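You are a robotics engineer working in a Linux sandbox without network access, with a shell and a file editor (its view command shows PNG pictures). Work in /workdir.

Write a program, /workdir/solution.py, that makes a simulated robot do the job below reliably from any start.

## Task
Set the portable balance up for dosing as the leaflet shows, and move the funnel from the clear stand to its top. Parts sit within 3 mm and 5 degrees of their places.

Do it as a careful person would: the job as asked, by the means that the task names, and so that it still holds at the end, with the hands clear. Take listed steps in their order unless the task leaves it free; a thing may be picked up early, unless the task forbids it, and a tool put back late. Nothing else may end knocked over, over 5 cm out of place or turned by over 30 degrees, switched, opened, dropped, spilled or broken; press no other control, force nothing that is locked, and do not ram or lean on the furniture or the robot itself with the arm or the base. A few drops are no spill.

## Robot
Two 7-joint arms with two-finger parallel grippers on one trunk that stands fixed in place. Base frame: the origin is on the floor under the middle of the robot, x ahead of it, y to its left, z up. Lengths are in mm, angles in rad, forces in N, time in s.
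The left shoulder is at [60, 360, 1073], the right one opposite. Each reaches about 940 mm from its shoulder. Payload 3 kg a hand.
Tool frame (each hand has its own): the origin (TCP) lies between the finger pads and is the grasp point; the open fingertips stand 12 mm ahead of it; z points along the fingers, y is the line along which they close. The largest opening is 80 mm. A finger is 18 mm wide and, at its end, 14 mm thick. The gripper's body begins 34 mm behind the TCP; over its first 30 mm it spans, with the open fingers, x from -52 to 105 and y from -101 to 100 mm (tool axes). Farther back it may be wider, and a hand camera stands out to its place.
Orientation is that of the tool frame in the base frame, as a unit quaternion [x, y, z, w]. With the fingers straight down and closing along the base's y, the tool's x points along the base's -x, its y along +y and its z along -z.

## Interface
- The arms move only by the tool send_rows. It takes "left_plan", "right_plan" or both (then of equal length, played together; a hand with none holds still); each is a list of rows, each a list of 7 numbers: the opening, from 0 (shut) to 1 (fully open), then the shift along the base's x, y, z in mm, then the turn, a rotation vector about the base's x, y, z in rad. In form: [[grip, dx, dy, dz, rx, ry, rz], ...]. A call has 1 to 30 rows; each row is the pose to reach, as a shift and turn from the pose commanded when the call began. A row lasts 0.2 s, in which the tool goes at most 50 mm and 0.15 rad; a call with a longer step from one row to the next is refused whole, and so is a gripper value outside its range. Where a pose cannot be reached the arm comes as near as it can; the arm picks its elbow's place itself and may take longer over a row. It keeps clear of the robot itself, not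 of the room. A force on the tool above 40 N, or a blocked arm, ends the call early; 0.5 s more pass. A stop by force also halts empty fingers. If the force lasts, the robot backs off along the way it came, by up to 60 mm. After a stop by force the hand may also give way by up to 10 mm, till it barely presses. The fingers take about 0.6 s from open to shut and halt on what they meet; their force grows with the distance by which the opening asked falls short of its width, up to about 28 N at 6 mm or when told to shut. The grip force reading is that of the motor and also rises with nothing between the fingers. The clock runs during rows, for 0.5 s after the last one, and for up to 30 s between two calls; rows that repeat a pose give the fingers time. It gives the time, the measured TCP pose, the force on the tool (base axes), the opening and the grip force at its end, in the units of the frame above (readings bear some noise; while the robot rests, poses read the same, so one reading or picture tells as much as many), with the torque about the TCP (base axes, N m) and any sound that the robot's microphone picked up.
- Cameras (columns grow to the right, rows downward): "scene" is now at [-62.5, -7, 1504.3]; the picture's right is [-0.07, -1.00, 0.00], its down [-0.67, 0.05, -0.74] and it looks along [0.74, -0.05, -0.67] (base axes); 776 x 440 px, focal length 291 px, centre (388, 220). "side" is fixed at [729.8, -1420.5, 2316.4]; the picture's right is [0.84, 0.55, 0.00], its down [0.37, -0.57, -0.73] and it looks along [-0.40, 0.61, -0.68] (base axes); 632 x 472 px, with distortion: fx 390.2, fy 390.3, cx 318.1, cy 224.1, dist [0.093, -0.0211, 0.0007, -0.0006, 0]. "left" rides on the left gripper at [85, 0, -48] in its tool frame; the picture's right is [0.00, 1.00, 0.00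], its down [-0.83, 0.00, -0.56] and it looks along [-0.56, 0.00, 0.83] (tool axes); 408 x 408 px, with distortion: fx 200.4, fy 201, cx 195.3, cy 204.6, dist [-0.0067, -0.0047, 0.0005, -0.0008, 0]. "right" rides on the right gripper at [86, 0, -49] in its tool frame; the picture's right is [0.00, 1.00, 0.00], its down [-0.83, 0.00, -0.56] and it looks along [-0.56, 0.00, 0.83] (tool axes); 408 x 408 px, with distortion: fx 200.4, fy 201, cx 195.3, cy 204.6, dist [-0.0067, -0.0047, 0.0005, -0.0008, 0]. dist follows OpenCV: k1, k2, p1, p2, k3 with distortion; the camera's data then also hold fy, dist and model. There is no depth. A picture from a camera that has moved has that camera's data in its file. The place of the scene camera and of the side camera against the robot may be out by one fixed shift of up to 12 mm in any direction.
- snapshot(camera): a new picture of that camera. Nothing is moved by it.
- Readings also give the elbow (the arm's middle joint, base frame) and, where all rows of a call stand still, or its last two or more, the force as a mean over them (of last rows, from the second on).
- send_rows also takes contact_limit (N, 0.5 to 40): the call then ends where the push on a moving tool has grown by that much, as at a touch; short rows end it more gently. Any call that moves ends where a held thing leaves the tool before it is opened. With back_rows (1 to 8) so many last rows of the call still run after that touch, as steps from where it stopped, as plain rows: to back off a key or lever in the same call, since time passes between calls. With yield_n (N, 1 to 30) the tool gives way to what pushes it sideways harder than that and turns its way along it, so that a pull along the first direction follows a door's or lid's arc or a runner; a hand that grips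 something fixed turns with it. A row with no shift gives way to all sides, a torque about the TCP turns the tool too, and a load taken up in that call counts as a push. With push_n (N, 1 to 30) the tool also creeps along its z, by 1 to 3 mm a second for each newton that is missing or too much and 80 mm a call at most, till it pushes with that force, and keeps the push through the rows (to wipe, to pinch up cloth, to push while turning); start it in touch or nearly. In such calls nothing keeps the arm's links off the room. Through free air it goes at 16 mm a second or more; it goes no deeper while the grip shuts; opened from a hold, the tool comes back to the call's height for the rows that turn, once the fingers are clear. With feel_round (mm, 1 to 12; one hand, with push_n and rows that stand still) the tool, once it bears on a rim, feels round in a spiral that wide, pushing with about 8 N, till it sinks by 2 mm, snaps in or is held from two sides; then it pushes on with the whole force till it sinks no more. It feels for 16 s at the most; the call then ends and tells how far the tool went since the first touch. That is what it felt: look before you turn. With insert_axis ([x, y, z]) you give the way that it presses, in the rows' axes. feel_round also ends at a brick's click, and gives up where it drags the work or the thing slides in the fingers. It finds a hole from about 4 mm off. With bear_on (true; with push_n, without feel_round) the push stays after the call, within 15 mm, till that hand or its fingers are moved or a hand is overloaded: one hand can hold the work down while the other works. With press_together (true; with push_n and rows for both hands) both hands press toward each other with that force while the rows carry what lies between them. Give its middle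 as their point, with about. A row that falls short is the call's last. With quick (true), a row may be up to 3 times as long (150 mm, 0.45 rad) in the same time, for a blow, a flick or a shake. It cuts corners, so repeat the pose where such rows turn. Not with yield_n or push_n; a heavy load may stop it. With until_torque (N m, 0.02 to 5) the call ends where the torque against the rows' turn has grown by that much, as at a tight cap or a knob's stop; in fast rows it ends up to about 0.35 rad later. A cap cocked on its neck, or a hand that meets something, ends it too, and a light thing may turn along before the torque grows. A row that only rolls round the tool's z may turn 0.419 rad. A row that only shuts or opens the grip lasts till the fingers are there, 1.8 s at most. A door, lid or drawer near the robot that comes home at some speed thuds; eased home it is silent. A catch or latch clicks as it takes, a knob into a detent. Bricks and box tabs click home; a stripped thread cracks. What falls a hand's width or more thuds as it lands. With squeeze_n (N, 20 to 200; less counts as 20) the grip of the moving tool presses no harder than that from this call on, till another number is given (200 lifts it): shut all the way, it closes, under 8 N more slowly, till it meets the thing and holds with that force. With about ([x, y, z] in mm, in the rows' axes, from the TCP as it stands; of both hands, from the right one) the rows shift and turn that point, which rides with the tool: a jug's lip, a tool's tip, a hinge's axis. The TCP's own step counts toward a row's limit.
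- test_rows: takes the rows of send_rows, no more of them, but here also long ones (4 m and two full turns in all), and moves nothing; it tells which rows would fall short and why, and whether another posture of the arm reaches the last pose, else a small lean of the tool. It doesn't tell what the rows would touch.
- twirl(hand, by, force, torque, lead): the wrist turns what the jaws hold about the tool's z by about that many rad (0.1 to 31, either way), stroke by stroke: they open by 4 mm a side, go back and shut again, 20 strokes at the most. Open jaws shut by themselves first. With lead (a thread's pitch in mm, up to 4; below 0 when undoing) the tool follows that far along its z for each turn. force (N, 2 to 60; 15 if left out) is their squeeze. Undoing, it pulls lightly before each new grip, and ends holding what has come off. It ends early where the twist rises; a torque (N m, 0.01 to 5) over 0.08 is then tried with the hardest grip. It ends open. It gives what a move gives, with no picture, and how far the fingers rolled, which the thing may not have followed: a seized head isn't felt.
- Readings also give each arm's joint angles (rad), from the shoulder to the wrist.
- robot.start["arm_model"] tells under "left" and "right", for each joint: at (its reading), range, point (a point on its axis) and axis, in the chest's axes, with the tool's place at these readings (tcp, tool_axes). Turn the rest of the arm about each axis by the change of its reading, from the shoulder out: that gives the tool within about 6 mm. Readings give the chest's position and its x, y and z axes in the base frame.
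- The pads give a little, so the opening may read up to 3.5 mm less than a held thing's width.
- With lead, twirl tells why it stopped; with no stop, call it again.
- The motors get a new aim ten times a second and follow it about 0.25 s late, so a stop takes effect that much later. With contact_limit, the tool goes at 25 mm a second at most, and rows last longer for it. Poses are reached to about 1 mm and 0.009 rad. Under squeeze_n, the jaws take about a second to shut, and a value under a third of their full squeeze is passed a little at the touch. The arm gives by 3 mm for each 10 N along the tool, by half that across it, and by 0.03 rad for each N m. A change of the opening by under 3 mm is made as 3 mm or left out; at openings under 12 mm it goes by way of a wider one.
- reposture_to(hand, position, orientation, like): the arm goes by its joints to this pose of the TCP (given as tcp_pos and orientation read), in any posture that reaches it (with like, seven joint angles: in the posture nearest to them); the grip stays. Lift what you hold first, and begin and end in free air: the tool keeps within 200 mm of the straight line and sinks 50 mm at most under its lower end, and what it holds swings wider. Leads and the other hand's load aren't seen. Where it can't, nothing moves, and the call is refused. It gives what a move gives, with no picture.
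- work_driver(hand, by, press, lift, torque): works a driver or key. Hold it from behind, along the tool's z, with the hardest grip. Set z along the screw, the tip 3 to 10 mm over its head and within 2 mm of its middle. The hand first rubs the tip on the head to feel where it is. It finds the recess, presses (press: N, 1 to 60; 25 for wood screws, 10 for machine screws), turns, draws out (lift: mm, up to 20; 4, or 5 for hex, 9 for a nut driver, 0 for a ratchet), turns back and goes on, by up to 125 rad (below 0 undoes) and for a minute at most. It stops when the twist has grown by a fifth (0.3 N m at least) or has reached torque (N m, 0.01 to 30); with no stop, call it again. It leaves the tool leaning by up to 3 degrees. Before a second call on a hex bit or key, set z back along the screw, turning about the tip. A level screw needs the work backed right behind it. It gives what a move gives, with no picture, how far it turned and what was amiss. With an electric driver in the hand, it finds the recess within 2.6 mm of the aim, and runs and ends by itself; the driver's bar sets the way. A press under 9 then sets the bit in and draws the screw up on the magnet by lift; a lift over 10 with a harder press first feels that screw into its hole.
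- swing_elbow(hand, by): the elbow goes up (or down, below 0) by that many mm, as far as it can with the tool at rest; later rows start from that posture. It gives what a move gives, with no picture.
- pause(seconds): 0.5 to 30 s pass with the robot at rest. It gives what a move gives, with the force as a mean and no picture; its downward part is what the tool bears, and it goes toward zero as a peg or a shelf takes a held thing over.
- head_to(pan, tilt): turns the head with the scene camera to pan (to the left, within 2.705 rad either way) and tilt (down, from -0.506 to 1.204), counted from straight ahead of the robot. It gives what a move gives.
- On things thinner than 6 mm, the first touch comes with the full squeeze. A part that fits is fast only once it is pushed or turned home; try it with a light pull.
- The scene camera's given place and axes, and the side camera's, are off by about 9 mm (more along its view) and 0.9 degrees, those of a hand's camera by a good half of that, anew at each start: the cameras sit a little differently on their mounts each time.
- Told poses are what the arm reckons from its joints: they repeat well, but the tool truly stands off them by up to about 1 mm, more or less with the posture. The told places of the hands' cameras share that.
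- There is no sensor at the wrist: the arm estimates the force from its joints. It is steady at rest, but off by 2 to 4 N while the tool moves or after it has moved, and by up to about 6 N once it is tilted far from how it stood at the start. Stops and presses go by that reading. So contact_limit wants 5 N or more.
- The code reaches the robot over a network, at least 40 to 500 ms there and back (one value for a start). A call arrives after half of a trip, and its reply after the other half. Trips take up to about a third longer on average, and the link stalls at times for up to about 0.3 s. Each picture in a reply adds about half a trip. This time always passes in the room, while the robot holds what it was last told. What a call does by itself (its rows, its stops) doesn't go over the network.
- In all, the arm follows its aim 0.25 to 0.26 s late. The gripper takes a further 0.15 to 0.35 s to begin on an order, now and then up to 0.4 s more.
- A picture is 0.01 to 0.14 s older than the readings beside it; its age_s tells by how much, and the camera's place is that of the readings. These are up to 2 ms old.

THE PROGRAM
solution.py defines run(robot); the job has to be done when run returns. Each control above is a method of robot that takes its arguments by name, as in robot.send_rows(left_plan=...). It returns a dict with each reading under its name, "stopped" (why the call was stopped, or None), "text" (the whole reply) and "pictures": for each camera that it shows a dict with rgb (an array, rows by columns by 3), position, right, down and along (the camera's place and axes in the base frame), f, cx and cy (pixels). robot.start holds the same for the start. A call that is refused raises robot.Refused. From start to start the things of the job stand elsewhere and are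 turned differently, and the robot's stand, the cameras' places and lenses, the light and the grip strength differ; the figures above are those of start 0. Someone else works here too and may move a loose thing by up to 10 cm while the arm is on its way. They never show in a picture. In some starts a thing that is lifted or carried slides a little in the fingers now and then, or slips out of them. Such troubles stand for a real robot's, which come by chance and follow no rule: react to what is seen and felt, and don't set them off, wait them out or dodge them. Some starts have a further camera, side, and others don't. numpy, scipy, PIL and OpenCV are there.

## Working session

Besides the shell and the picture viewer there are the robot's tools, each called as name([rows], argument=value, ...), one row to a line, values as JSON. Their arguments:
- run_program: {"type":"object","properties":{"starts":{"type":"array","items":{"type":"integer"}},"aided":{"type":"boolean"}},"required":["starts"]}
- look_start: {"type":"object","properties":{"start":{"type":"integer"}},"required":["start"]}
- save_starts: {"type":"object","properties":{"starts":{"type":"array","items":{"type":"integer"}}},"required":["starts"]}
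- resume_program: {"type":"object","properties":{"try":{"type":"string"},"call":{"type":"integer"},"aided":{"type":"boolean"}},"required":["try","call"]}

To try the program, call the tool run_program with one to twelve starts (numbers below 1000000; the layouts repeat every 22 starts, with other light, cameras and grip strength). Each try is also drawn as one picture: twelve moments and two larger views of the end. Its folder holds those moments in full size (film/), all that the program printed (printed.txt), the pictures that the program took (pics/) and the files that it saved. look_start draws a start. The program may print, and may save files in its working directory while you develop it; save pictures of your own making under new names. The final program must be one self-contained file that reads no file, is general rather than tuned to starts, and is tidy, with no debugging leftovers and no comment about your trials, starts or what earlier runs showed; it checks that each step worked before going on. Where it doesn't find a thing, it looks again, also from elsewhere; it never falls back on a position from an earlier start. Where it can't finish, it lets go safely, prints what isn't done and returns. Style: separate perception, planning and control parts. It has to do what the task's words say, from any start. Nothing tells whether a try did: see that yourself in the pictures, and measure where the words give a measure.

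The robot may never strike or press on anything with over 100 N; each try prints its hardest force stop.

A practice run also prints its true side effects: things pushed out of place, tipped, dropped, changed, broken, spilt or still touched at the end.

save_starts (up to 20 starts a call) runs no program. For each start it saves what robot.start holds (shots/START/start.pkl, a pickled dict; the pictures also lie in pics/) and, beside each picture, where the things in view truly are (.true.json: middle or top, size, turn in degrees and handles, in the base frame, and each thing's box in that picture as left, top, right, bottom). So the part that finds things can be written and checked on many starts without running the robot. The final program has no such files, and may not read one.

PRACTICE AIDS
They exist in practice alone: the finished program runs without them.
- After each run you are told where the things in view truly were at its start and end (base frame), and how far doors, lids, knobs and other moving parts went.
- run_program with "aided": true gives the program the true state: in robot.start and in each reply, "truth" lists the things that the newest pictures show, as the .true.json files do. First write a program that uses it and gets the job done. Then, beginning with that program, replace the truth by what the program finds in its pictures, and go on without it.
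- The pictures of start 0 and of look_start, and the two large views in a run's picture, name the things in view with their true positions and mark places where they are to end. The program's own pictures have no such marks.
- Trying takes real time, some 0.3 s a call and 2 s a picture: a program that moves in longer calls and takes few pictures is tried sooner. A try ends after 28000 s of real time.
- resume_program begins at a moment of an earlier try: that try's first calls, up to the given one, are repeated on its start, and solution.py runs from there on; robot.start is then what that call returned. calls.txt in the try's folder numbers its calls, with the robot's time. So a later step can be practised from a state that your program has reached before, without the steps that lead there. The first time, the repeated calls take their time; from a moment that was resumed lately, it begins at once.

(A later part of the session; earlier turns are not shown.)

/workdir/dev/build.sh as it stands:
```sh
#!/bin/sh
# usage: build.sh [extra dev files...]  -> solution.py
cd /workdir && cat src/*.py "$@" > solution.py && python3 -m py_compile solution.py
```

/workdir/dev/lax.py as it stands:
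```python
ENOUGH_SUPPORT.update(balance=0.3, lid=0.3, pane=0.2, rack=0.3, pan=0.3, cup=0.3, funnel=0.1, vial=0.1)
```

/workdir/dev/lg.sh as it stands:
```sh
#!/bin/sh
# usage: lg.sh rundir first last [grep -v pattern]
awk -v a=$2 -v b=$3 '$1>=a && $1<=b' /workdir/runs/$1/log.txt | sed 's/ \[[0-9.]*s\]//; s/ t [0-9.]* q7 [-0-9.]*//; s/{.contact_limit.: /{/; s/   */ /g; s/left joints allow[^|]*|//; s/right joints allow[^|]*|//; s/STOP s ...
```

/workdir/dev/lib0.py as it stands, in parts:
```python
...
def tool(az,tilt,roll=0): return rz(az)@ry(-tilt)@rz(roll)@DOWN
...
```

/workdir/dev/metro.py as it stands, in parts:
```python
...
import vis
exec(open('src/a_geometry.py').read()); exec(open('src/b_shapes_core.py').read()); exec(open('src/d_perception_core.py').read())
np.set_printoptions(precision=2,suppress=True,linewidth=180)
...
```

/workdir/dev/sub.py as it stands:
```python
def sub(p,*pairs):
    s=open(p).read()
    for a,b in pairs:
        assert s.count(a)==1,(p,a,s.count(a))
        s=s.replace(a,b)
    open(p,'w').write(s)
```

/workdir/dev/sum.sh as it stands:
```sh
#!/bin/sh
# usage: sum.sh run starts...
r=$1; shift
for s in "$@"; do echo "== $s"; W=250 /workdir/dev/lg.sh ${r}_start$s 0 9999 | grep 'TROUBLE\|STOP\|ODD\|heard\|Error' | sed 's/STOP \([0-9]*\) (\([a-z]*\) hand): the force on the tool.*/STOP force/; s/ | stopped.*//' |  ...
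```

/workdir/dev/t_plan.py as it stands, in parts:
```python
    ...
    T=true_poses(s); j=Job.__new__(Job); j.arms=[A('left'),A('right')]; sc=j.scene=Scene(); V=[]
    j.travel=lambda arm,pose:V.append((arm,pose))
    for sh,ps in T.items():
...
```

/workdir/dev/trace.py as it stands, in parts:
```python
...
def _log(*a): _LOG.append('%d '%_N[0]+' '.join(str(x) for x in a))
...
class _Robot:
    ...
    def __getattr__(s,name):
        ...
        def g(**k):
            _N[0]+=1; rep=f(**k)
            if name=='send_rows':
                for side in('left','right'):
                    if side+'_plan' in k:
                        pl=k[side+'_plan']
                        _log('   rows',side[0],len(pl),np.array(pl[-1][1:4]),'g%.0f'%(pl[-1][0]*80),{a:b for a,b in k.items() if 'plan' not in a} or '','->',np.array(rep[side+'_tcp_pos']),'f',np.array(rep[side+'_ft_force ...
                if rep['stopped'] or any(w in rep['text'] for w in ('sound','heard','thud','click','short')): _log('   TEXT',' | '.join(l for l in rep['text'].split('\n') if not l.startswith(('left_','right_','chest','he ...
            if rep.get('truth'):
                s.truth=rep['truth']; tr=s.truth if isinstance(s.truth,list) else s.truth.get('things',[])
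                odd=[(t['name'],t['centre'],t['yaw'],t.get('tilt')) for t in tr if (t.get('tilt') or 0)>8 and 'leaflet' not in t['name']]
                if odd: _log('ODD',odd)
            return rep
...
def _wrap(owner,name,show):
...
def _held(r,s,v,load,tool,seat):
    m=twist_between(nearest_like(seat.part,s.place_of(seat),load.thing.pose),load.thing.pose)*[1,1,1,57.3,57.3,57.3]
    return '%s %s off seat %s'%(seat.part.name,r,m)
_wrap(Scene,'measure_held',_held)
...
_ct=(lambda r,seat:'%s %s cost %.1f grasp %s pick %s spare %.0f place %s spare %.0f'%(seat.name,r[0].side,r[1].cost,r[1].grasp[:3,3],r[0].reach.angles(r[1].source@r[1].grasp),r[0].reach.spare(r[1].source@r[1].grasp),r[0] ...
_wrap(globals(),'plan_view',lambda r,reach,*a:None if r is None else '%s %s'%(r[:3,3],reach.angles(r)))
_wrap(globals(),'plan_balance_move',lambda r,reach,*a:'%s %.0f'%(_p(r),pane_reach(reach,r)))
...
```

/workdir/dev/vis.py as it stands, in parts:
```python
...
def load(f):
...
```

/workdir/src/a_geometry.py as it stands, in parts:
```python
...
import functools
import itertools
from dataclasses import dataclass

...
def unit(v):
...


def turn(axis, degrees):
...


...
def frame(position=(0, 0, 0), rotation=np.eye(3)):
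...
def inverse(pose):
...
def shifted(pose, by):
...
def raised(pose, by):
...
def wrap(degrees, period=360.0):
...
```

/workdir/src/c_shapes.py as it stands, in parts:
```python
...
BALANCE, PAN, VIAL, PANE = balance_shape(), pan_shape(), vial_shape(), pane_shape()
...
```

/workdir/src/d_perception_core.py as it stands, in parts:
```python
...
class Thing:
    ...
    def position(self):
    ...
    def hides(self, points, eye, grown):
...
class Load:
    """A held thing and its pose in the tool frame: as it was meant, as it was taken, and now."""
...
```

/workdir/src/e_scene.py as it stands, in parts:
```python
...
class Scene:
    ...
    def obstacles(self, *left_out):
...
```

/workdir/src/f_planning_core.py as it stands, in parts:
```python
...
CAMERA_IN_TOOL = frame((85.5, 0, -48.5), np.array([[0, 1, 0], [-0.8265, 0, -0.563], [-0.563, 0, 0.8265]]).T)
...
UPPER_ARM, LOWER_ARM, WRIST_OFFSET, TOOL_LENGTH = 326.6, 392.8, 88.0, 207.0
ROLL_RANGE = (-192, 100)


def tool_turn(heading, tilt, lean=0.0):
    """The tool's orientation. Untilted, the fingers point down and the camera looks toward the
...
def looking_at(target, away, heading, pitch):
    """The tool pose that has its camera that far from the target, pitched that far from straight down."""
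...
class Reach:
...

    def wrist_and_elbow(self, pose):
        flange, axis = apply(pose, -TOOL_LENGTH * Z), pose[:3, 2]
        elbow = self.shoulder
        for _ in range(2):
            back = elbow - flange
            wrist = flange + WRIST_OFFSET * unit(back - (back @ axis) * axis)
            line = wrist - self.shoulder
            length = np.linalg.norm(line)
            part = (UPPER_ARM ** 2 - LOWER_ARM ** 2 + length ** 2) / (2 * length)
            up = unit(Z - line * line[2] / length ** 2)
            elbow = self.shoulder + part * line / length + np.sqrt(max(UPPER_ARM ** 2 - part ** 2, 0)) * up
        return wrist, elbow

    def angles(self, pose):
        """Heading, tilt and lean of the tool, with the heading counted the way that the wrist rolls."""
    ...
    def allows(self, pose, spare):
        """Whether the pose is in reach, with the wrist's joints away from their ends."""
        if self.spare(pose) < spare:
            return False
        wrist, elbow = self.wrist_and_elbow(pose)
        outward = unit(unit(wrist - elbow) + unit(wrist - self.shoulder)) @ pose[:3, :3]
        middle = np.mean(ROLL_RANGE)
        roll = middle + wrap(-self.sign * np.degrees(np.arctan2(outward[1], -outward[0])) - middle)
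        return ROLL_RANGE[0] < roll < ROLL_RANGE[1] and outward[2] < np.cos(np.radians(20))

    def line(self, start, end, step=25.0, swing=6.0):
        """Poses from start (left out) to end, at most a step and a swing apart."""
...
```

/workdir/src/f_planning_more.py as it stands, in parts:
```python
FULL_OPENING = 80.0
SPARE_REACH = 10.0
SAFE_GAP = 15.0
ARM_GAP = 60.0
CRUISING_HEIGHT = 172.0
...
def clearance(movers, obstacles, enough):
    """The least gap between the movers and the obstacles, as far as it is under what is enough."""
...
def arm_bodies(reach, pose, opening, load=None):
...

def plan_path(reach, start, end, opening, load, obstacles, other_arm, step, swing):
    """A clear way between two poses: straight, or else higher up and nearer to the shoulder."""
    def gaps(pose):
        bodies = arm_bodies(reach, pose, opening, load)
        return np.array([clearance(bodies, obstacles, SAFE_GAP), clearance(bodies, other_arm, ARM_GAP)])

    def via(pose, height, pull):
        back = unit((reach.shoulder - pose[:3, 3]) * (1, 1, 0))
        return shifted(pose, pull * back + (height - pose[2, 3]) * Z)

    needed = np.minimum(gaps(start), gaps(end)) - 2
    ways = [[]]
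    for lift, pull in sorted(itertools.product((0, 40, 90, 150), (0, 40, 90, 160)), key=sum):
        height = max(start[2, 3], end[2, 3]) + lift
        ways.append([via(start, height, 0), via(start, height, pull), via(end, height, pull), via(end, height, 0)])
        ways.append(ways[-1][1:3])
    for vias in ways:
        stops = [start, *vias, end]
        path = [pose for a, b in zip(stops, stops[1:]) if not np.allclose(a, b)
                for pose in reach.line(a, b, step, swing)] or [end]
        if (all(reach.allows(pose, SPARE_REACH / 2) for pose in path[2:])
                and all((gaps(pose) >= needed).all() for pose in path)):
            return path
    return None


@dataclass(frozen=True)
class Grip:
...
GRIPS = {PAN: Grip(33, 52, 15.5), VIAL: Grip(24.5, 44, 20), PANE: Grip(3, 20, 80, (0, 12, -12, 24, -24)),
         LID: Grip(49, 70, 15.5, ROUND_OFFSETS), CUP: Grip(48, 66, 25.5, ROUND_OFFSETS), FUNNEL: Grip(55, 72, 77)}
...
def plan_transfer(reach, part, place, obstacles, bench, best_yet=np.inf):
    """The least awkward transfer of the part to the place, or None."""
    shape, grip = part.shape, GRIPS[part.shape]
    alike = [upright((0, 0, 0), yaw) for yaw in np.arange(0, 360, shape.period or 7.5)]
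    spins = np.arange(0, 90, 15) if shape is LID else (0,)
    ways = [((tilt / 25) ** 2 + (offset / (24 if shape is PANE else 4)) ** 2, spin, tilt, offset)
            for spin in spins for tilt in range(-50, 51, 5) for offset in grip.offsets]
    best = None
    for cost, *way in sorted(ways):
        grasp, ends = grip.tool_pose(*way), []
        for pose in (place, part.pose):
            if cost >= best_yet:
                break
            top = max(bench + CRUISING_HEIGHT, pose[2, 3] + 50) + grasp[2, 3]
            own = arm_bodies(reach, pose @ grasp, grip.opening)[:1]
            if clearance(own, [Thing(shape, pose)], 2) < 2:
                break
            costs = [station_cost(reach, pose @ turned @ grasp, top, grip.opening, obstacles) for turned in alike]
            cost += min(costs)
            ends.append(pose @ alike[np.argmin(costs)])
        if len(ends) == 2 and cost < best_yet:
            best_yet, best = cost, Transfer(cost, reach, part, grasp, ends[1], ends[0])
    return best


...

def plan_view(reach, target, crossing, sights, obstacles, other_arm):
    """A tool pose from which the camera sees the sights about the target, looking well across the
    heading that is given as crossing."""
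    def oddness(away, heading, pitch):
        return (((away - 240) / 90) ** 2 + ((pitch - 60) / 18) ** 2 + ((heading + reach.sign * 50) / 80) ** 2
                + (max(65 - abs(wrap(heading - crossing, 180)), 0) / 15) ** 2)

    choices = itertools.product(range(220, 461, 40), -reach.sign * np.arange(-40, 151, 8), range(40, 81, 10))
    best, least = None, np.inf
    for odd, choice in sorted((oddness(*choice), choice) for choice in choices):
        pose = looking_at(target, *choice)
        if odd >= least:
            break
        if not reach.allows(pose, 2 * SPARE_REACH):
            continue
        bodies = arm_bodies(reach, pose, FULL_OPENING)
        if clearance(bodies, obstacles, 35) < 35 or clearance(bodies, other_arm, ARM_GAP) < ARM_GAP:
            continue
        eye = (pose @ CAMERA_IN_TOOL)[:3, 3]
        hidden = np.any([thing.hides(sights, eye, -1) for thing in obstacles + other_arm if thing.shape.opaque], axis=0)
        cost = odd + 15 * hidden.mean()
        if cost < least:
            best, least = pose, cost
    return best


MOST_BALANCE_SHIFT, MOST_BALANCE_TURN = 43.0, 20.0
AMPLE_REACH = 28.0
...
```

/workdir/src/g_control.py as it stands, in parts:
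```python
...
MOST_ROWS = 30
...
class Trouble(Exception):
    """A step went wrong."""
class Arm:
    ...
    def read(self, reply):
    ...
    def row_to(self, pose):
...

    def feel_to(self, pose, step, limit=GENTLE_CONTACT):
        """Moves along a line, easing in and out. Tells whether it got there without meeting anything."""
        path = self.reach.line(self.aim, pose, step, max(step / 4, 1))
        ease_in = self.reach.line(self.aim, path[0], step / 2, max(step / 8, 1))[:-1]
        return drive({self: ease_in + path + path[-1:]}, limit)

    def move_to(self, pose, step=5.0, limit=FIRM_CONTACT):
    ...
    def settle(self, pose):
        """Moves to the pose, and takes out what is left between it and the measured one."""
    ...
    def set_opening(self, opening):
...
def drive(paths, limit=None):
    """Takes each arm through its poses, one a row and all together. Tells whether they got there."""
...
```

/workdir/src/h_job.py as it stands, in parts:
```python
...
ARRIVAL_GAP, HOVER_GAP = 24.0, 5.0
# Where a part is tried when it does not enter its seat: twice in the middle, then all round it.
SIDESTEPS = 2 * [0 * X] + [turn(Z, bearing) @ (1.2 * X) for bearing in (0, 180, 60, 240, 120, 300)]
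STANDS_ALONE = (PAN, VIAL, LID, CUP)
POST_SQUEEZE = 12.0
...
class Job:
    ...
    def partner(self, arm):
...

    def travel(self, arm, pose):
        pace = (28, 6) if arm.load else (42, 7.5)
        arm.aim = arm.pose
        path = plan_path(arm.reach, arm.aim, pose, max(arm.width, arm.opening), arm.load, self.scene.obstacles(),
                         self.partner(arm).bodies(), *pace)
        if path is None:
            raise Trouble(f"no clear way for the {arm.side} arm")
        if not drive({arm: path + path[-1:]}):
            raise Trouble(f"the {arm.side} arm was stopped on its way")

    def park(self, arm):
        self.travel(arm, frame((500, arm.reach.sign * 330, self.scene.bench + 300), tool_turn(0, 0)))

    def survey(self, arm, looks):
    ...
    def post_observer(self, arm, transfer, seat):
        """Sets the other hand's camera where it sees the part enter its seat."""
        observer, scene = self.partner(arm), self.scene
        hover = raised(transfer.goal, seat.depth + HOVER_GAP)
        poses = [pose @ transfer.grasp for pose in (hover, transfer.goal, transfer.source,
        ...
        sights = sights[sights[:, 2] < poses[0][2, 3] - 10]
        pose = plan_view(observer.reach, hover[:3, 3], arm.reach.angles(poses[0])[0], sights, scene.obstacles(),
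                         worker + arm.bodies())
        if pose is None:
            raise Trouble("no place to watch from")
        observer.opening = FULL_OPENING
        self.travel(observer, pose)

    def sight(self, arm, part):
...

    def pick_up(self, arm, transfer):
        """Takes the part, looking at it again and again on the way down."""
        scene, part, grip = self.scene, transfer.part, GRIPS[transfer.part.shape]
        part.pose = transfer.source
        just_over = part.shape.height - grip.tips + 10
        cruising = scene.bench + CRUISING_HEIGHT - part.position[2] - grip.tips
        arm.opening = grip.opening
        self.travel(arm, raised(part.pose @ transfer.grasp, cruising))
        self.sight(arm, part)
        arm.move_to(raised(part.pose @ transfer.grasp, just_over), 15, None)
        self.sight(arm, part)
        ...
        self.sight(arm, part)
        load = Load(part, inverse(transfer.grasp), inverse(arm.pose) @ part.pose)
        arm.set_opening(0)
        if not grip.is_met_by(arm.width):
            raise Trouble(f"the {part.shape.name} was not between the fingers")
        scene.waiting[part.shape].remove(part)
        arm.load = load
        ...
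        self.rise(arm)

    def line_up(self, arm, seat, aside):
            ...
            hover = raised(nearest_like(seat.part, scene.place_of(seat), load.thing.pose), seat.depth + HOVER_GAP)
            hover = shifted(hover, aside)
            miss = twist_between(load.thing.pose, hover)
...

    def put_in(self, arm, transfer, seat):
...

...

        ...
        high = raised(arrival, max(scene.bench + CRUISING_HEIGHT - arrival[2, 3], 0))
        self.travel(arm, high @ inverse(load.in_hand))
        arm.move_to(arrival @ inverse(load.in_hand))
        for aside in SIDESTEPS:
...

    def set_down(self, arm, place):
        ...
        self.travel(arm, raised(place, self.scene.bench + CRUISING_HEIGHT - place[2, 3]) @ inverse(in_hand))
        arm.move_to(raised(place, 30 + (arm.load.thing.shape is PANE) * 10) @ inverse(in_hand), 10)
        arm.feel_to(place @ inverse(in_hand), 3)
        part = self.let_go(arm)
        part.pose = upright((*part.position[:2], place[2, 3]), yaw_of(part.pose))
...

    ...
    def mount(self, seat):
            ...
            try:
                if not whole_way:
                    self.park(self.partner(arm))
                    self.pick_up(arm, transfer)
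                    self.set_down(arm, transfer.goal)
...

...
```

```bash
cd /workdir && python3 - <<'E'
exec(open('dev/sub.py').read())
sub('src/f_planning_core.py',
('''    def wrist_and_elbow(self, pose):
''','''    def wrist_and_elbow(self, pose, rounds=2):
'''),
('for _ in range(2):','for _ in range(rounds):'),
('ROLL_RANGE = (-192, 100)\n','ROLL_RANGE = (-192, 100)\nFOREARM_KINK, LEAST_BEND, LEAST_STRETCH = 12.0, 15.0, 330.0\n'),
('''        return ROLL_RANGE[0] < roll < ROLL_RANGE[1] and outward[2] < np.cos(np.radians(20))
''','''        return (ROLL_RANGE[0] < roll < ROLL_RANGE[1] and outward[2] < np.cos(np.radians(20))
                and np.linalg.norm(wrist - self.shoulder) > LEAST_STRETCH)

    def bend(self, pose):
        """The angle by which the hand hangs below the forearm's line. Near zero, the wrist may flip."""
        forearm = unit(np.subtract(*self.wrist_and_elbow(pose, 1)))
        below = unit(forearm * forearm[2] - Z)
        return np.degrees(np.arctan2(pose[:3, 2] @ below, pose[:3, 2] @ forearm)) - FOREARM_KINK

    def eased(self, pose):
        """The pose with as much of its tilt taken back as keeps the wrist from flipping."""
        heading, tilt, lean = self.angles(pose)
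        poses = (frame(pose[:3, 3], tool_turn(heading, share * tilt, lean)) for share in np.linspace(1, 0, 26))
        return next((pose for pose in poses if self.bend(pose) > LEAST_BEND), pose)
'''))
s=open('src/f_planning_more.py').read()
a=s.index('def plan_path'); b=s.index('@dataclass(frozen=True)')
s=s[:a]+'''def clear_paths(reach, start, end, opening, load, obstacles, other_arm, step, swing):
    """Clear ways between two poses, the best first: straight, or else higher up and nearer to the shoulder."""
    def gaps(pose):
        bodies = arm_bodies(reach, pose, opening, load)
        return np.array([clearance(bodies, obstacles, SAFE_GAP), clearance(bodies, other_arm, ARM_GAP)])

    def via(pose, height, pull):
        back = unit((reach.shoulder - pose[:3, 3]) * (1, 1, 0))
        return shifted(pose, pull * back + (height - pose[2, 3]) * Z)

    def through(stops):
        return [pose for a, b in zip(stops, stops[1:]) if not np.allclose(a, b, atol=1e-4)
                for pose in reach.line(a, b, step, swing)] or [end]

    if gaps(end)[1] < ARM_GAP / 2:
        return
    needed = np.minimum(gaps(start), gaps(end)) - 2
    ways = [[]]
    for lift, pull in sorted(itertools.product((0, 25, 50, 90, 150), (0, 40, 90, 160)), key=sum):
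        height = max(start[2, 3], end[2, 3]) + lift
        ways.append([via(start, height, 0), via(start, height, pull), via(end, height, pull), via(end, height, 0)])
        ways.append(ways[-1][1:3])
    for vias in ways:
        path = through([start, *map(reach.eased, through([start, *vias, end])), end])
        if (all(reach.allows(pose, SPARE_REACH / 2) for pose in path[2:])
                and all((gaps(pose) >= needed).all() for pose in path)):
            yield path


'''+s[b:]
a=s.index('def plan_view'); b=s.index('MOST_BALANCE_SHIFT')
s=s[:a]+'''def view_poses(reach, target, crossing, sights, obstacles, other_arm):
    """Tool poses, the best first, from which the camera sees the sights about the target, looking well
    across the heading that is given as crossing."""
    def oddness(away, heading, pitch):
        return (((away - 240) / 90) ** 2 + ((pitch - 60) / 18) ** 2 + ((heading + reach.sign * 50) / 80) ** 2
                + (max(65 - abs(wrap(heading - crossing, 180)), 0) / 15) ** 2)

    choices = itertools.product(range(220, 461, 40), -reach.sign * np.arange(-40, 151, 8), range(40, 81, 10))
    opaque, ready = [thing for thing in obstacles + other_arm if thing.shape.opaque], []
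    for odd, choice in sorted((oddness(*choice), choice) for choice in choices):
        while ready and ready[0][0] <= odd:
            yield looking_at(target, *heapq.heappop(ready)[1])
        pose = looking_at(target, *choice)
        if not reach.allows(pose, 2 * SPARE_REACH) or reach.bend(pose) < 0:
            continue
        bodies = arm_bodies(reach, pose, FULL_OPENING)
        if clearance(bodies, obstacles, 35) >= 35 and clearance(bodies, other_arm, ARM_GAP) >= ARM_GAP:
            hidden = np.any([thing.hides(sights, (pose @ CAMERA_IN_TOOL)[:3, 3], -1) for thing in opaque], axis=0)
            heapq.heappush(ready, (odd + 15 * hidden.mean(), choice))
    for _, choice in sorted(ready):
        yield looking_at(target, *choice)


'''+s[b:]
open('src/f_planning_more.py','w').write(s)
sub('src/f_planning_more.py',
('''            cost += min(costs)
''','''            if pose is place and not shape.period:
                costs += 3 * np.array([(pose @ turned @ grasp)[0, 1] ** 2 for turned in alike])
            cost += min(costs)
'''),
('''"""The least awkward transfer of the part to the place, or None."""''','''"""The least awkward transfer of the part to the place, or None. A round part is best put in with
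    the hand facing ahead, so that the other hand can watch from the side."""'''))
sub('src/a_geometry.py',('import itertools\n','import heapq\nimport itertools\n'))
sub('src/g_control.py',
('''    def feel_to(''','''    def can_follow(self, path):
        """Asks the robot whether its joints allow the path, from the posture that the arm is in."""
        rows = [self.row_to(pose) for pose in path[::-1][::len(path) // MOST_ROWS + 1][::-1]]
        return "fall short" not in self.robot.test_rows(**{f"{self.side}_plan": rows})["text"]

    def feel_to('''))
sub('src/h_job.py',
('''    def travel(self, arm, pose):
        pace = (28, 6) if arm.load else (42, 7.5)
        arm.aim = arm.pose
        path = plan_path(arm.reach, arm.aim, pose, max(arm.width, arm.opening), arm.load, self.scene.obstacles(),
                         self.partner(arm).bodies(), *pace)
        if path is None:
            raise Trouble(f"no clear way for the {arm.side} arm")
        if not drive({arm: path + path[-1:]}):
            raise Trouble(f"the {arm.side} arm was stopped on its way")

    def park(self, arm):
        self.travel(arm, frame((500, arm.reach.sign * 330, self.scene.bench + 300), tool_turn(0, 0)))
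''','''    def try_travel(self, arm, pose):
        """Takes the arm to the pose, if there is a clear way that it can follow."""
        pace = (28, 6) if arm.load else (42, 7.5)
        arm.aim = arm.pose
        paths = clear_paths(arm.reach, arm.aim, pose, max(arm.width, arm.opening), arm.load,
                            self.scene.obstacles(), self.partner(arm).bodies(), *pace)
        path = next(filter(arm.can_follow, itertools.islice(paths, 12)), None)
        if path and not drive({arm: path + path[-1:]}):
            raise Trouble(f"the {arm.side} arm was stopped on its way")
        return path is not None

    def travel(self, arm, pose):
        """Takes the arm to the pose. Tells whether the other arm could stay where it was."""
        if self.try_travel(arm, pose):
            return True
        self.park(self.partner(arm))
        if not self.try_travel(arm, pose):
            raise Trouble(f"no clear way for the {arm.side} arm")
        return False

    def park(self, arm):
        if not self.try_travel(arm, frame((500, arm.reach.sign * 330, self.scene.bench + 300), tool_turn(0, 0))):
            raise Trouble(f"no clear way back for the {arm.side} arm")
'''),
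('''        pose = plan_view(observer.reach, hover[:3, 3], arm.reach.angles(poses[0])[0], sights, scene.obstacles(),
                         worker + arm.bodies())
        if pose is None:
            raise Trouble("no place to watch from")
        observer.opening = FULL_OPENING
        self.travel(observer, pose)
''','''        posts = view_poses(observer.reach, hover[:3, 3], arm.reach.angles(poses[0])[0], sights, scene.obstacles(),
                           worker + arm.bodies())
        observer.opening = FULL_OPENING
        if not any(self.try_travel(observer, post) for post in itertools.islice(posts, 10)):
            raise Trouble("no place to watch from")
'''),
('''    def pick_up(self, arm, transfer):
        """Takes the part, looking at it again and again on the way down."""
        scene, part, grip = self.scene, transfer.part, GRIPS[transfer.part.shape]
        part.pose = transfer.source
        just_over = part.shape.height - grip.tips + 10
        cruising = scene.bench + CRUISING_HEIGHT - part.position[2] - grip.tips
        arm.opening = grip.opening
        self.travel(arm, raised(part.pose @ transfer.grasp, cruising))
        self.sight(arm, part)
''','''    def go_over(self, arm, transfer):
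        part, grip = transfer.part, GRIPS[transfer.part.shape]
        part.pose, arm.opening = transfer.source, grip.opening
        cruising = self.scene.bench + CRUISING_HEIGHT - part.position[2] - grip.tips
        self.travel(arm, raised(part.pose @ transfer.grasp, max(cruising, part.shape.height - grip.tips + 30)))

    def pick_up(self, arm, transfer):
        """Takes the part from above, looking at it again and again on the way down."""
        scene, part, grip = self.scene, transfer.part, GRIPS[transfer.part.shape]
        just_over = part.shape.height - grip.tips + 10
        self.sight(arm, part)
'''),
('''        self.travel(arm, high @ inverse(load.in_hand))
''','''        if not self.travel(arm, high @ inverse(load.in_hand)):
            self.post_observer(arm, transfer, seat)
'''),
('''                if not whole_way:
                    self.park(self.partner(arm))
''','''                self.go_over(arm, transfer)
                if not whole_way:
                    self.park(self.partner(arm))
'''),
('''# Where a part is tried when it does not enter its seat: twice in the middle, then all round it.
SIDESTEPS = 2 * [0 * X] + [turn(Z, bearing) @ (1.2 * X) for bearing in (0, 180, 60, 240, 120, 300)]
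''','''# Where a part is tried, one place after the other, till it enters its seat: ahead and to the left.
SIDESTEPS = ((0, 0), (1.3, 0), (-1.3, 0), (0, 1.2), (0, -1.2), (2.5, 0), (-2.5, 0), (0, 0))
'''),
('hover = shifted(hover, aside)','hover = shifted(hover, turn(Z, arm.reach.angles(arm.pose)[0])[:, :2] @ aside)'),
('''        load = Load(part, inverse(transfer.grasp), inverse(arm.pose) @ part.pose)
        arm.set_opening(0)
''','''        load = Load(part, inverse(transfer.grasp), inverse(arm.pose) @ part.pose)
        transfer.source = part.pose = arm.pose @ load.in_hand
        arm.set_opening(0)
'''),
('''        arm.move_to(raised(place, 30 + (arm.load.thing.shape is PANE) * 10) @ inverse(in_hand), 10)
        arm.feel_to(place @ inverse(in_hand), 3)
''','''        arm.move_to(raised(place, 60) @ inverse(in_hand), 15, None)
        for aside in SIDESTEPS:
            arm.settle(shifted(raised(place, 30), place[:3, :2] @ aside) @ inverse(in_hand))
            arm.feel_to(raised(arm.aim, -30), 3)
            if (arm.pose @ in_hand)[2, 3] < place[2, 3] + 12:
                break
'''))
sub('dev/trace.py',("""_wrap(globals(),'plan_view',lambda r,reach,*a:None if r is None else '%s %s'%(r[:3,3],reach.angles(r)))""",
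"""_wrap(Job,'post_observer',lambda r,s,arm,*a:'%s %s'%(s.partner(arm).pose[:3,3],s.partner(arm).reach.angles(s.partner(arm).pose)))
_wrap(Job,'try_travel',lambda r,s,arm,pose:None if r else 'NOWAY %s %s %s -> %s %s'%(arm.side,arm.pose[:3,3],arm.reach.angles(arm.pose),pose[:3,3],arm.reach.angles(pose)))"""),
("""            if rep.get('truth'):""","""            if name=='test_rows':
                if 'short' in rep['text']: _log('   TEST',rep['text'][:150])
            elif rep.get('truth'):"""),
("""'q7 %.2f'%rep[side+'_joint angles'][6]""","""'q7 %s'%','.join('%.0f'%np.degrees(q) for q in rep[side+'_joint angles'])"""),
("""    return '%s %s off seat %s'%(seat.part.name,r,m)""","""    sl=(tool@load.in_hand-tool@load.taken)[:3,3]
    return '%s %s off seat %s %s %s'%(seat.part.name,r,m,'SLIDE' if np.linalg.norm(sl)>4 else 'slid',sl)"""))
sub('dev/lg.sh',('q7 [-0-9.]*//','q7 [-0-9.,]*//'))
sub('dev/sum.sh',("Error'","Error\\|NOWAY\\|TEST\\|SLIDE'"),("{print}","/SLIDE/{if($3==p)next; p=$3} {print}"))
sub('dev/t_plan.py',('j.travel=lambda arm,pose:V.append((arm,pose))','j.try_travel=lambda arm,pose:V.append((arm,pose)) or True'))
E
echo 2 7 | xargs -P 2 -n 1 python3 dev/t_plan.py | sort -n; dev/build.sh dev/lax.py dev/trace.py
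```

```text
2 B15/27 paR1(15,5,o0|71) viR1(8,5,o0|56) paL3(-75,35,o14|65) paL2(15,35,o14|81) paL1(-75,5,o0|65) paL0(15,5,o0|81) liL4(-180,-35,o2|88) cuR2(-0,5,o0|48) fuR0(-0,10,o1|64) 35s
7 paR2(180,-10,o1|88) viR1(-0,10,o1|64) B15/27 paL3(-75,35,o14|65) paL3(15,35,o14|81) paL0(-75,5,o0|65) paL0(15,5,o0|81) liL1(-15,15,o1|69) cuR4(-8,30,o2|40) fuR1(-0,25,o1|84) 38s
```

run_program(starts=[6,8,9,21,10,11], aided=true)

```text
start 6: the program ran to its end; ended at 17 s after 30 calls; force stops 0; side effects: none; picture: runs/022_start6/film.png
truly, at the start (base frame, mm): black vial pan middle [667.0, -184.0, 738.0], turned -92.0 degrees; dosing vial middle [810.0, -372.0, 753.0], turned -79.0 degrees; glass pane middle [668.0, 310.0, 782.0], turned 22.0 degrees; glass pane middle [683.0, 273.0, 782.0], turned 22.0 degrees; glass pane middle [698.0, 236.0, 782.0], turned 22.0 degrees; glass pane middle [713.0, 199.0, 782.0], turned 22.0 degrees; shield lid middle [899.0, 240.0, 740.0], turned -81.0 degrees; black funnel cup middle [901.0, -205.0, 810.0], turned -128.0 degrees; powder funnel middle [858.0, -260.0, 795.0], turned -128.0 degrees; pane rack middle [691.0, 254.0, 739.0], turned -68.0 degrees; portable balance middle [780.0, -50.0, 798.0], turned -90.0 degrees; clear stand middle [879.0, -233.0, 767.0], turned -128.0 degrees
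truly, at the end (base frame, mm): black vial pan middle [667.0, -184.0, 738.0], turned -92.0 degrees; dosing vial middle [810.0, -372.0, 753.0], turned -79.0 degrees; glass pane middle [668.0, 310.0, 782.0], turned 22.0 degrees; glass pane middle [683.0, 273.0, 782.0], turned 22.0 degrees; glass pane middle [698.0, 236.0, 782.0], turned 22.0 degrees; glass pane middle [713.0, 199.0, 782.0], turned 22.0 degrees; shield lid middle [899.0, 240.0, 740.0], turned -81.0 degrees; black funnel cup middle [901.0, -205.0, 810.0], turned -128.0 degrees; powder funnel middle [858.0, -260.0, 795.0], turned -128.0 degrees; pane rack middle [691.0, 254.0, 739.0], turned -68.0 degrees; portable balance middle [780.0, -50.0, 798.0], turned -90.0 degrees; clear stand middle [879.0, -233.0, 767.0], turned -128.0 degrees

start 8: the program ran to its end; ended at 18 s after 30 calls; force stops 0; side effects: none; picture: runs/022_start8/film.png
truly, at the start (base frame, mm): black vial pan middle [848.0, -216.0, 738.0], turned -114.0 degrees; dosing vial middle [622.0, -266.0, 753.0], turned -67.0 degrees; glass pane middle [642.0, 247.0, 782.0], turned 32.0 degrees; glass pane middle [663.0, 213.0, 782.0], turned 32.0 degrees; glass pane middle [684.0, 179.0, 782.0], turned 32.0 degrees; glass pane middle [706.0, 145.0, 782.0], turned 32.0 degrees; shield lid middle [926.0, 174.0, 740.0], turned -100.0 degrees; black funnel cup middle [811.0, -316.0, 810.0], turned -99.0 degrees; powder funnel middle [801.0, -385.0, 795.0], turned -99.0 degrees; pane rack middle [674.0, 196.0, 739.0], turned -58.0 degrees; portable balance middle [780.0, -50.0, 798.0], turned -90.0 degrees
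truly, at the end (base frame, mm): black vial pan middle [848.0, -216.0, 738.0], turned -114.0 degrees; dosing vial middle [622.0, -266.0, 753.0], turned -67.0 degrees; glass pane middle [642.0, 247.0, 782.0], turned 32.0 degrees; glass pane middle [663.0, 213.0, 782.0], turned 32.0 degrees; glass pane middle [684.0, 179.0, 782.0], turned 32.0 degrees; glass pane middle [706.0, 145.0, 782.0], turned 32.0 degrees; shield lid middle [926.0, 174.0, 740.0], turned -100.0 degrees; black funnel cup middle [811.0, -316.0, 810.0], turned -99.0 degrees; powder funnel middle [801.0, -385.0, 795.0], turned -99.0 degrees; pane rack middle [674.0, 196.0, 739.0], turned -58.0 degrees; portable balance middle [780.0, -50.0, 798.0], turned -90.0 degrees

start 9: the program ran to its end; ended at 20 s after 30 calls; force stops 0; side effects: none; picture: runs/022_start9/film.png
truly, at the start (base frame, mm): black vial pan middle [632.0, -221.0, 738.0], turned -64.0 degrees; dosing vial middle [825.0, -381.0, 753.0], turned -70.0 degrees; glass pane middle [676.0, 224.0, 782.0], turned -6.0 degrees; glass pane middle [672.0, 184.0, 782.0], turned -6.0 degrees; glass pane middle [668.0, 144.0, 782.0], turned -6.0 degrees; glass pane middle [664.0, 105.0, 782.0], turned -6.0 degrees; shield lid middle [897.0, 212.0, 740.0], turned -86.0 degrees; black funnel cup middle [809.0, -237.0, 810.0], turned -89.0 degrees; powder funnel middle [810.0, -307.0, 795.0], turned -89.0 degrees; clear stand middle [809.0, -273.0, 767.0], turned -89.0 degrees; pane rack middle [670.0, 164.0, 739.0], turned -96.0 degrees; portable balance middle [780.0, -50.0, 798.0], turned -90.0 degrees
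truly, at the end (base frame, mm): black vial pan middle [632.0, -221.0, 738.0], turned -64.0 degrees; dosing vial middle [825.0, -381.0, 753.0], turned -70.0 degrees; glass pane middle [676.0, 224.0, 782.0], turned -6.0 degrees; glass pane middle [672.0, 184.0, 782.0], turned -6.0 degrees; glass pane middle [668.0, 144.0, 782.0], turned -6.0 degrees; glass pane middle [664.0, 105.0, 782.0], turned -6.0 degrees; shield lid middle [897.0, 212.0, 740.0], turned -86.0 degrees; black funnel cup middle [809.0, -237.0, 810.0], turned -89.0 degrees; powder funnel middle [810.0, -307.0, 795.0], turned -89.0 degrees; pane rack middle [670.0, 164.0, 739.0], turned -96.0 degrees; clear stand middle [809.0, -273.0, 767.0], turned -89.0 degrees; portable balance middle [780.0, -50.0, 798.0], turned -90.0 degrees

start 21: the program ran to its end; ended at 20 s after 30 calls; force stops 0; side effects: none; picture: runs/022_start21/film.png
truly, at the start (base frame, mm): black vial pan middle [607.0, -105.0, 738.0], turned -106.0 degrees; dosing vial middle [604.0, -284.0, 753.0], turned -95.0 degrees; glass pane middle [691.0, 292.0, 782.0], turned 15.0 degrees; glass pane middle [701.0, 253.0, 782.0], turned 15.0 degrees; glass pane middle [711.0, 214.0, 782.0], turned 15.0 degrees; glass pane middle [722.0, 176.0, 782.0], turned 15.0 degrees; shield lid middle [932.0, 215.0, 740.0], turned -99.0 degrees; black funnel cup middle [822.0, -199.0, 810.0], turned -94.0 degrees; powder funnel middle [817.0, -269.0, 795.0], turned -94.0 degrees; pane rack middle [706.0, 234.0, 739.0], turned -75.0 degrees; clear stand middle [819.0, -235.0, 767.0], turned -94.0 degrees; portable balance middle [780.0, -50.0, 798.0], turned -90.0 degrees
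truly, at the end (base frame, mm): black vial pan middle [607.0, -105.0, 738.0], turned -106.0 degrees; dosing vial middle [604.0, -284.0, 753.0], turned -95.0 degrees; glass pane middle [691.0, 292.0, 782.0], turned 15.0 degrees; glass pane middle [701.0, 253.0, 782.0], turned 15.0 degrees; glass pane middle [711.0, 214.0, 782.0], turned 15.0 degrees; glass pane middle [722.0, 176.0, 782.0], turned 15.0 degrees; shield lid middle [932.0, 215.0, 740.0], turned -99.0 degrees; black funnel cup middle [822.0, -199.0, 810.0], turned -94.0 degrees; powder funnel middle [817.0, -269.0, 795.0], turned -94.0 degrees; pane rack middle [706.0, 234.0, 739.0], turned -75.0 degrees; portable balance middle [780.0, -50.0, 798.0], turned -90.0 degrees; clear stand middle [819.0, -235.0, 767.0], turned -94.0 degrees

start 10: the program ran to its end; ended at 15 s after 30 calls; force stops 0; side effects: none; picture: runs/022_start10/film.png
truly, at the start (base frame, mm): black vial pan middle [636.0, -226.0, 738.0], turned -53.0 degrees; dosing vial middle [742.0, -205.0, 753.0], turned -100.0 degrees; glass pane middle [666.0, 251.0, 782.0], turned 9.0 degrees; glass pane middle [672.0, 211.0, 782.0], turned 9.0 degrees; glass pane middle [678.0, 172.0, 782.0], turned 9.0 degrees; glass pane middle [685.0, 132.0, 782.0], turned 9.0 degrees; shield lid middle [885.0, 179.0, 740.0], turned -84.0 degrees; black funnel cup middle [868.0, -253.0, 810.0], turned -97.0 degrees; powder funnel middle [860.0, -323.0, 795.0], turned -97.0 degrees; pane rack middle [675.0, 191.0, 739.0], turned -81.0 degrees; portable balance middle [780.0, -50.0, 798.0], turned -90.0 degrees; clear stand middle [864.0, -289.0, 767.0], turned -97.0 degrees
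truly, at the end (base frame, mm): black vial pan middle [636.0, -226.0, 738.0], turned -53.0 degrees; dosing vial middle [742.0, -205.0, 753.0], turned -100.0 degrees; glass pane middle [666.0, 251.0, 782.0], turned 9.0 degrees; glass pane middle [672.0, 211.0, 782.0], turned 9.0 degrees; glass pane middle [678.0, 172.0, 782.0], turned 9.0 degrees; glass pane middle [685.0, 132.0, 782.0], turned 9.0 degrees; shield lid middle [885.0, 179.0, 740.0], turned -84.0 degrees; black funnel cup middle [868.0, -253.0, 810.0], turned -97.0 degrees; powder funnel middle [860.0, -323.0, 795.0], turned -97.0 degrees; pane rack middle [675.0, 191.0, 739.0], turned -81.0 degrees; portable balance middle [780.0, -50.0, 798.0], turned -90.0 degrees; clear stand middle [864.0, -289.0, 767.0], turned -97.0 degrees; leaflet middle [1129.0, 46.0, 858.0], turned -94.0 degrees

start 11: the program ran to its end; ended at 21 s after 30 calls; force stops 0; side effects: none; picture: runs/022_start11/film.png
truly, at the start (base frame, mm): black vial pan middle [713.0, -202.0, 738.0], turned -65.0 degrees; dosing vial middle [713.0, -341.0, 753.0], turned -100.0 degrees; glass pane middle [699.0, 241.0, 782.0], turned 2.0 degrees; glass pane middle [700.0, 201.0, 782.0], turned 2.0 degrees; glass pane middle [702.0, 161.0, 782.0], turned 2.0 degrees; glass pane middle [704.0, 121.0, 782.0], turned 2.0 degrees; shield lid middle [930.0, 207.0, 740.0], turned -85.0 degrees; black funnel cup middle [904.0, -285.0, 810.0], turned -126.0 degrees; powder funnel middle [863.0, -342.0, 795.0], turned -126.0 degrees; pane rack middle [701.0, 181.0, 739.0], turned -88.0 degrees; portable balance middle [780.0, -50.0, 798.0], turned -90.0 degrees
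truly, at the end (base frame, mm): black vial pan middle [713.0, -202.0, 738.0], turned -65.0 degrees; dosing vial middle [713.0, -341.0, 753.0], turned -100.0 degrees; glass pane middle [699.0, 241.0, 782.0], turned 2.0 degrees; glass pane middle [700.0, 201.0, 782.0], turned 2.0 degrees; glass pane middle [702.0, 161.0, 782.0], turned 2.0 degrees; glass pane middle [704.0, 121.0, 782.0], turned 2.0 degrees; shield lid middle [930.0, 207.0, 740.0], turned -85.0 degrees; black funnel cup middle [904.0, -285.0, 810.0], turned -126.0 degrees; powder funnel middle [863.0, -342.0, 795.0], turned -126.0 degrees; pane rack middle [701.0, 181.0, 739.0], turned -88.0 degrees; portable balance middle [780.0, -50.0, 798.0], turned -90.0 degrees
```

```bash
cd /workdir && dev/sum.sh 022 6 8 9 21 10 11
```

```text
== 6
19 TEST left hand would fall short: row 25 (row 25: joint 2, 7 at its end (1 is at the shoulder); short by 4.0 mm and 1.658 rad; a
20 TEST left hand would fall short: row 27 (row 27: joint 2, 7 at its end (1 is at the shoulder); short by 4.0 mm and 1.658 rad; a
21 TEST left hand would fall short: row 27 (row 27: joint 2, 7 at its end (1 is at the shoulder); short by 4.0 mm and 1.658 rad; a
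22 TEST left hand would fall short: row 28, 29 (row 28: joint 2, 7 at its end (1 is at the shoulder); short by 4.0 mm and 1.658 ra
23 TEST left hand would fall short: row 28, 29 (row 28: joint 2, 7 at its end (1 is at the shoulder); short by 4.0 mm and 1.658 ra
24 TEST left hand would fall short: row 28, 29 (row 28: joint 2, 7 at its end (1 is at the shoulder); short by 4.0 mm and 1.658 ra
25 TEST left hand would fall short: row 27, 28 (row 27: joint 2, 7 at its end (1 is at the shoulder); short by 4.0 mm and 1.658 ra
26 TEST left hand would fall short: row 14, 15 (row 14: joint 2, 7 at its end (1 is at the shoulder); short by 6.0 mm and 1.641 ra
27 TEST left hand would fall short: row 14, 15 (row 14: joint 2, 7 at its end (1 is at the shoulder); short by 6.0 mm and 1.641 ra
28 TEST left hand would fall short: row 15, 16 (row 15: joint 2, 7 at its end (1 is at the shoulder); short by 7.0 mm and 1.623 ra
29 TEST left hand would fall short: row 14, 15 (row 14: joint 2, 7 at its end (1 is at the shoulder); short by 7.0 mm and 1.623 ra
30 TEST left hand would fall short: row 15, 16 (row 15: joint 2, 7 at its end (1 is at the shoulder); short by 9.0 mm and 1.641 ra
30 try_travel NOWAY left [739.7 205.7 965.2] [-184.8 -12.1 -0.1] -> [ 500. 330. 1025.] [-0. -0. 0.]
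30 TROUBLE no clear way back for the left arm
== 8
19 TEST left hand would fall short: row 25 (row 25: joint 2, 7 at its end (1 is at the shoulder); short by 4.0 mm and 1.658 rad; a
20 TEST left hand would fall short: row 27 (row 27: joint 2, 7 at its end (1 is at the shoulder); short by 4.0 mm and 1.658 rad; a
21 TEST left hand would fall short: row 27 (row 27: joint 2, 7 at its end (1 is at the shoulder); short by 4.0 mm and 1.658 rad; a
22 TEST left hand would fall short: row 28, 29 (row 28: joint 2, 7 at its end (1 is at the shoulder); short by 4.0 mm and 1.658 ra
23 TEST left hand would fall short: row 28, 29 (row 28: joint 2, 7 at its end (1 is at the shoulder); short by 4.0 mm and 1.658 ra
24 TEST left hand would fall short: row 28, 29 (row 28: joint 2, 7 at its end (1 is at the shoulder); short by 4.0 mm and 1.641 ra
25 TEST left hand would fall short: row 27, 28 (row 27: joint 2, 7 at its end (1 is at the shoulder); short by 4.0 mm and 1.641 ra
26 TEST left hand would fall short: row 14, 15 (row 14: joint 2, 7 at its end (1 is at the shoulder); short by 6.0 mm and 1.641 ra
27 TEST left hand would fall short: row 14, 15 (row 14: joint 2, 7 at its end (1 is at the shoulder); short by 6.0 mm and 1.641 ra
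28 TEST left hand would fall short: row 15, 16 (row 15: joint 2, 7 at its end (1 is at the shoulder); short by 6.0 mm and 1.623 ra
29 TEST left hand would fall short: row 14, 15 (row 14: joint 2, 7 at its end (1 is at the shoulder); short by 6.0 mm and 1.623 ra
30 TEST left hand would fall short: row 15, 16 (row 15: joint 2, 7 at its end (1 is at the shoulder); short by 9.0 mm and 1.641 ra
30 try_travel NOWAY left [740.3 205.9 965.2] [-185. -12.5 -0.3] -> [ 500. 330. 1025.] [ 0. -0. 0.]
30 TROUBLE no clear way back for the left arm
== 9
19 TEST left hand would fall short: row 25 (row 25: joint 2, 7 at its end (1 is at the shoulder); short by 4.0 mm and 1.658 rad; a
20 TEST left hand would fall short: row 27 (row 27: joint 2, 7 at its end (1 is at the shoulder); short by 4.0 mm and 1.658 rad; a
21 TEST left hand would fall short: row 27 (row 27: joint 2, 7 at its end (1 is at the shoulder); short by 4.0 mm and 1.658 rad; a
22 TEST left hand would fall short: row 28, 29 (row 28: joint 2, 7 at its end (1 is at the shoulder); short by 4.0 mm and 1.658 ra
23 TEST left hand would fall short: row 28, 29 (row 28: joint 2, 7 at its end (1 is at the shoulder); short by 4.0 mm and 1.658 ra
24 TEST left hand would fall short: row 28, 29 (row 28: joint 2, 7 at its end (1 is at the shoulder); short by 4.0 mm and 1.658 ra
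25 TEST left hand would fall short: row 27, 28 (row 27: joint 2, 7 at its end (1 is at the shoulder); short by 4.0 mm and 1.658 ra
26 TEST left hand would fall short: row 14, 15 (row 14: joint 2, 7 at its end (1 is at the shoulder); short by 6.0 mm and 1.641 ra
27 TEST left hand would fall short: row 14, 15 (row 14: joint 2, 7 at its end (1 is at the shoulder); short by 6.0 mm and 1.641 ra
28 TEST left hand would fall short: row 15, 16 (row 15: joint 2, 7 at its end (1 is at the shoulder); short by 7.0 mm and 1.623 ra
29 TEST left hand would fall short: row 14, 15 (row 14: joint 2, 7 at its end (1 is at the shoulder); short by 7.0 mm and 1.623 ra
30 TEST left hand would fall short: row 15, 16 (row 15: joint 2, 7 at its end (1 is at the shoulder); short by 9.0 mm and 1.641 ra
30 try_travel NOWAY left [739.3 205.5 965.8] [-185.3 -12.4 0.1] -> [ 500. 330. 1025.] [ 0. -0. 0.]
30 TROUBLE no clear way back for the left arm
== 21
19 TEST left hand would fall short: row 25 (row 25: joint 2, 7 at its end (1 is at the shoulder); short by 4.0 mm and 1.658 rad; a
20 TEST left hand would fall short: row 27 (row 27: joint 2, 7 at its end (1 is at the shoulder); short by 4.0 mm and 1.658 rad; a
21 TEST left hand would fall short: row 27 (row 27: joint 2, 7 at its end (1 is at the shoulder); short by 4.0 mm and 1.658 rad; a
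22 TEST left hand would fall short: row 28, 29 (row 28: joint 2, 7 at its end (1 is at the shoulder); short by 4.0 mm and 1.658 ra
23 TEST left hand would fall short: row 28, 29 (row 28: joint 2, 7 at its end (1 is at the shoulder); short by 4.0 mm and 1.658 ra
24 TEST left hand would fall short: row 28, 29 (row 28: joint 2, 7 at its end (1 is at the shoulder); short by 4.0 mm and 1.658 ra
25 TEST left hand would fall short: row 27, 28 (row 27: joint 2, 7 at its end (1 is at the shoulder); short by 4.0 mm and 1.658 ra
26 TEST left hand would fall short: row 14, 15 (row 14: joint 2, 7 at its end (1 is at the shoulder); short by 6.0 mm and 1.641 ra
27 TEST left hand would fall short: row 14, 15 (row 14: joint 2, 7 at its end (1 is at the shoulder); short by 6.0 mm and 1.641 ra
28 TEST left hand would fall short: row 15, 16 (row 15: joint 2, 7 at its end (1 is at the shoulder); short by 6.0 mm and 1.623 ra
29 TEST left hand would fall short: row 14, 15 (row 14: joint 2, 7 at its end (1 is at the shoulder); short by 6.0 mm and 1.623 ra
30 TEST left hand would fall short: row 15, 16 (row 15: joint 2, 7 at its end (1 is at the shoulder); short by 9.0 mm and 1.641 ra
30 try_travel NOWAY left [740. 205.9 965.1] [-185.1 -12.3 -0.1] -> [ 500. 330. 1025.] [-0. -0. 0.]
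30 TROUBLE no clear way back for the left arm
== 10
19 TEST left hand would fall short: row 25 (row 25: joint 2, 7 at its end (1 is at the shoulder); short by 4.0 mm and 1.658 rad; a
20 TEST left hand would fall short: row 27 (row 27: joint 2, 7 at its end (1 is at the shoulder); short by 4.0 mm and 1.658 rad; a
21 TEST left hand would fall short: row 27 (row 27: joint 2, 7 at its end (1 is at the shoulder); short by 4.0 mm and 1.658 rad; a
22 TEST left hand would fall short: row 28, 29 (row 28: joint 2, 7 at its end (1 is at the shoulder); short by 4.0 mm and 1.658 ra
23 TEST left hand would fall short: row 28, 29 (row 28: joint 2, 7 at its end (1 is at the shoulder); short by 4.0 mm and 1.658 ra
24 TEST left hand would fall short: row 28, 29 (row 28: joint 2, 7 at its end (1 is at the shoulder); short by 4.0 mm and 1.658 ra
25 TEST left hand would fall short: row 27, 28 (row 27: joint 2, 7 at its end (1 is at the shoulder); short by 4.0 mm and 1.658 ra
26 TEST left hand would fall short: row 14, 15 (row 14: joint 2, 7 at its end (1 is at the shoulder); short by 6.0 mm and 1.641 ra
27 TEST left hand would fall short: row 14, 15 (row 14: joint 2, 7 at its end (1 is at the shoulder); short by 6.0 mm and 1.641 ra
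28 TEST left hand would fall short: row 15, 16 (row 15: joint 2, 7 at its end (1 is at the shoulder); short by 6.0 mm and 1.623 ra
29 TEST left hand would fall short: row 14, 15 (row 14: joint 2, 7 at its end (1 is at the shoulder); short by 6.0 mm and 1.623 ra
30 TEST left hand would fall short: row 15, 16 (row 15: joint 2, 7 at its end (1 is at the shoulder); short by 9.0 mm and 1.641 ra
30 try_travel NOWAY left [739.4 205.8 966. ] [-185. -12.4 -0.1] -> [ 500. 330. 1025.] [ 0. -0. 0.]
30 TROUBLE no clear way back for the left arm
== 11
19 TEST left hand would fall short: row 25 (row 25: joint 2, 7 at its end (1 is at the shoulder); short by 4.0 mm and 1.658 rad; a
20 TEST left hand would fall short: row 27 (row 27: joint 2, 7 at its end (1 is at the shoulder); short by 4.0 mm and 1.658 rad; a
21 TEST left hand would fall short: row 27 (row 27: joint 2, 7 at its end (1 is at the shoulder); short by 4.0 mm and 1.658 rad; a
22 TEST left hand would fall short: row 28, 29 (row 28: joint 2, 7 at its end (1 is at the shoulder); short by 4.0 mm and 1.658 ra
23 TEST left hand would fall short: row 28, 29 (row 28: joint 2, 7 at its end (1 is at the shoulder); short by 4.0 mm and 1.658 ra
24 TEST left hand would fall short: row 28, 29 (row 28: joint 2, 7 at its end (1 is at the shoulder); short by 4.0 mm and 1.658 ra
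25 TEST left hand would fall short: row 27, 28 (row 27: joint 2, 7 at its end (1 is at the shoulder); short by 4.0 mm and 1.658 ra
26 TEST left hand would fall short: row 14, 15 (row 14: joint 2, 7 at its end (1 is at the shoulder); short by 6.0 mm and 1.641 ra
27 TEST left hand would fall short: row 14, 15 (row 14: joint 2, 7 at its end (1 is at the shoulder); short by 6.0 mm and 1.641 ra
28 TEST left hand would fall short: row 15, 16 (row 15: joint 2, 7 at its end (1 is at the shoulder); short by 7.0 mm and 1.623 ra
29 TEST left hand would fall short: row 14, 15 (row 14: joint 2, 7 at its end (1 is at the shoulder); short by 7.0 mm and 1.623 ra
30 TEST left hand would fall short: row 15, 16 (row 15: joint 2, 7 at its end (1 is at the shoulder); short by 9.0 mm and 1.641 ra
30 try_travel NOWAY left [740.1 205. 965.1] [-185.2 -12.6 -0.2] -> [ 500. 330. 1025.] [ 0. -0. 0.]
30 TROUBLE no clear way back for the left arm
```

```bash
cd /workdir && python3 - <<'E'
exec(open('dev/sub.py').read())
sub('src/g_control.py',
('''        rows = [self.row_to(pose) for pose in path[::-1][::len(path) // MOST_ROWS + 1][::-1]]
        return "fall short" not in self.robot.test_rows(**{f"{self.side}_plan": rows})["text"]
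''','''        rows = np.array([self.row_to(pose) for pose in path[::-1][::len(path) // MOST_ROWS + 1][::-1]])
        for last, row in zip(rows, rows[1:]):
            if np.linalg.norm(row[4:] - last[4:]) > np.pi:
                row[4:] -= 2 * np.pi * unit(row[4:])
        return "fall short" not in self.robot.test_rows(**{f"{self.side}_plan": rows.tolist()})["text"]
'''))
sub('dev/sum.sh',("{print}' |","/TEST/{if(t++>1)next} {print}' | head -${N:-14} |"))
E
dev/build.sh dev/lax.py dev/trace.py
```

```text
(no output)
```

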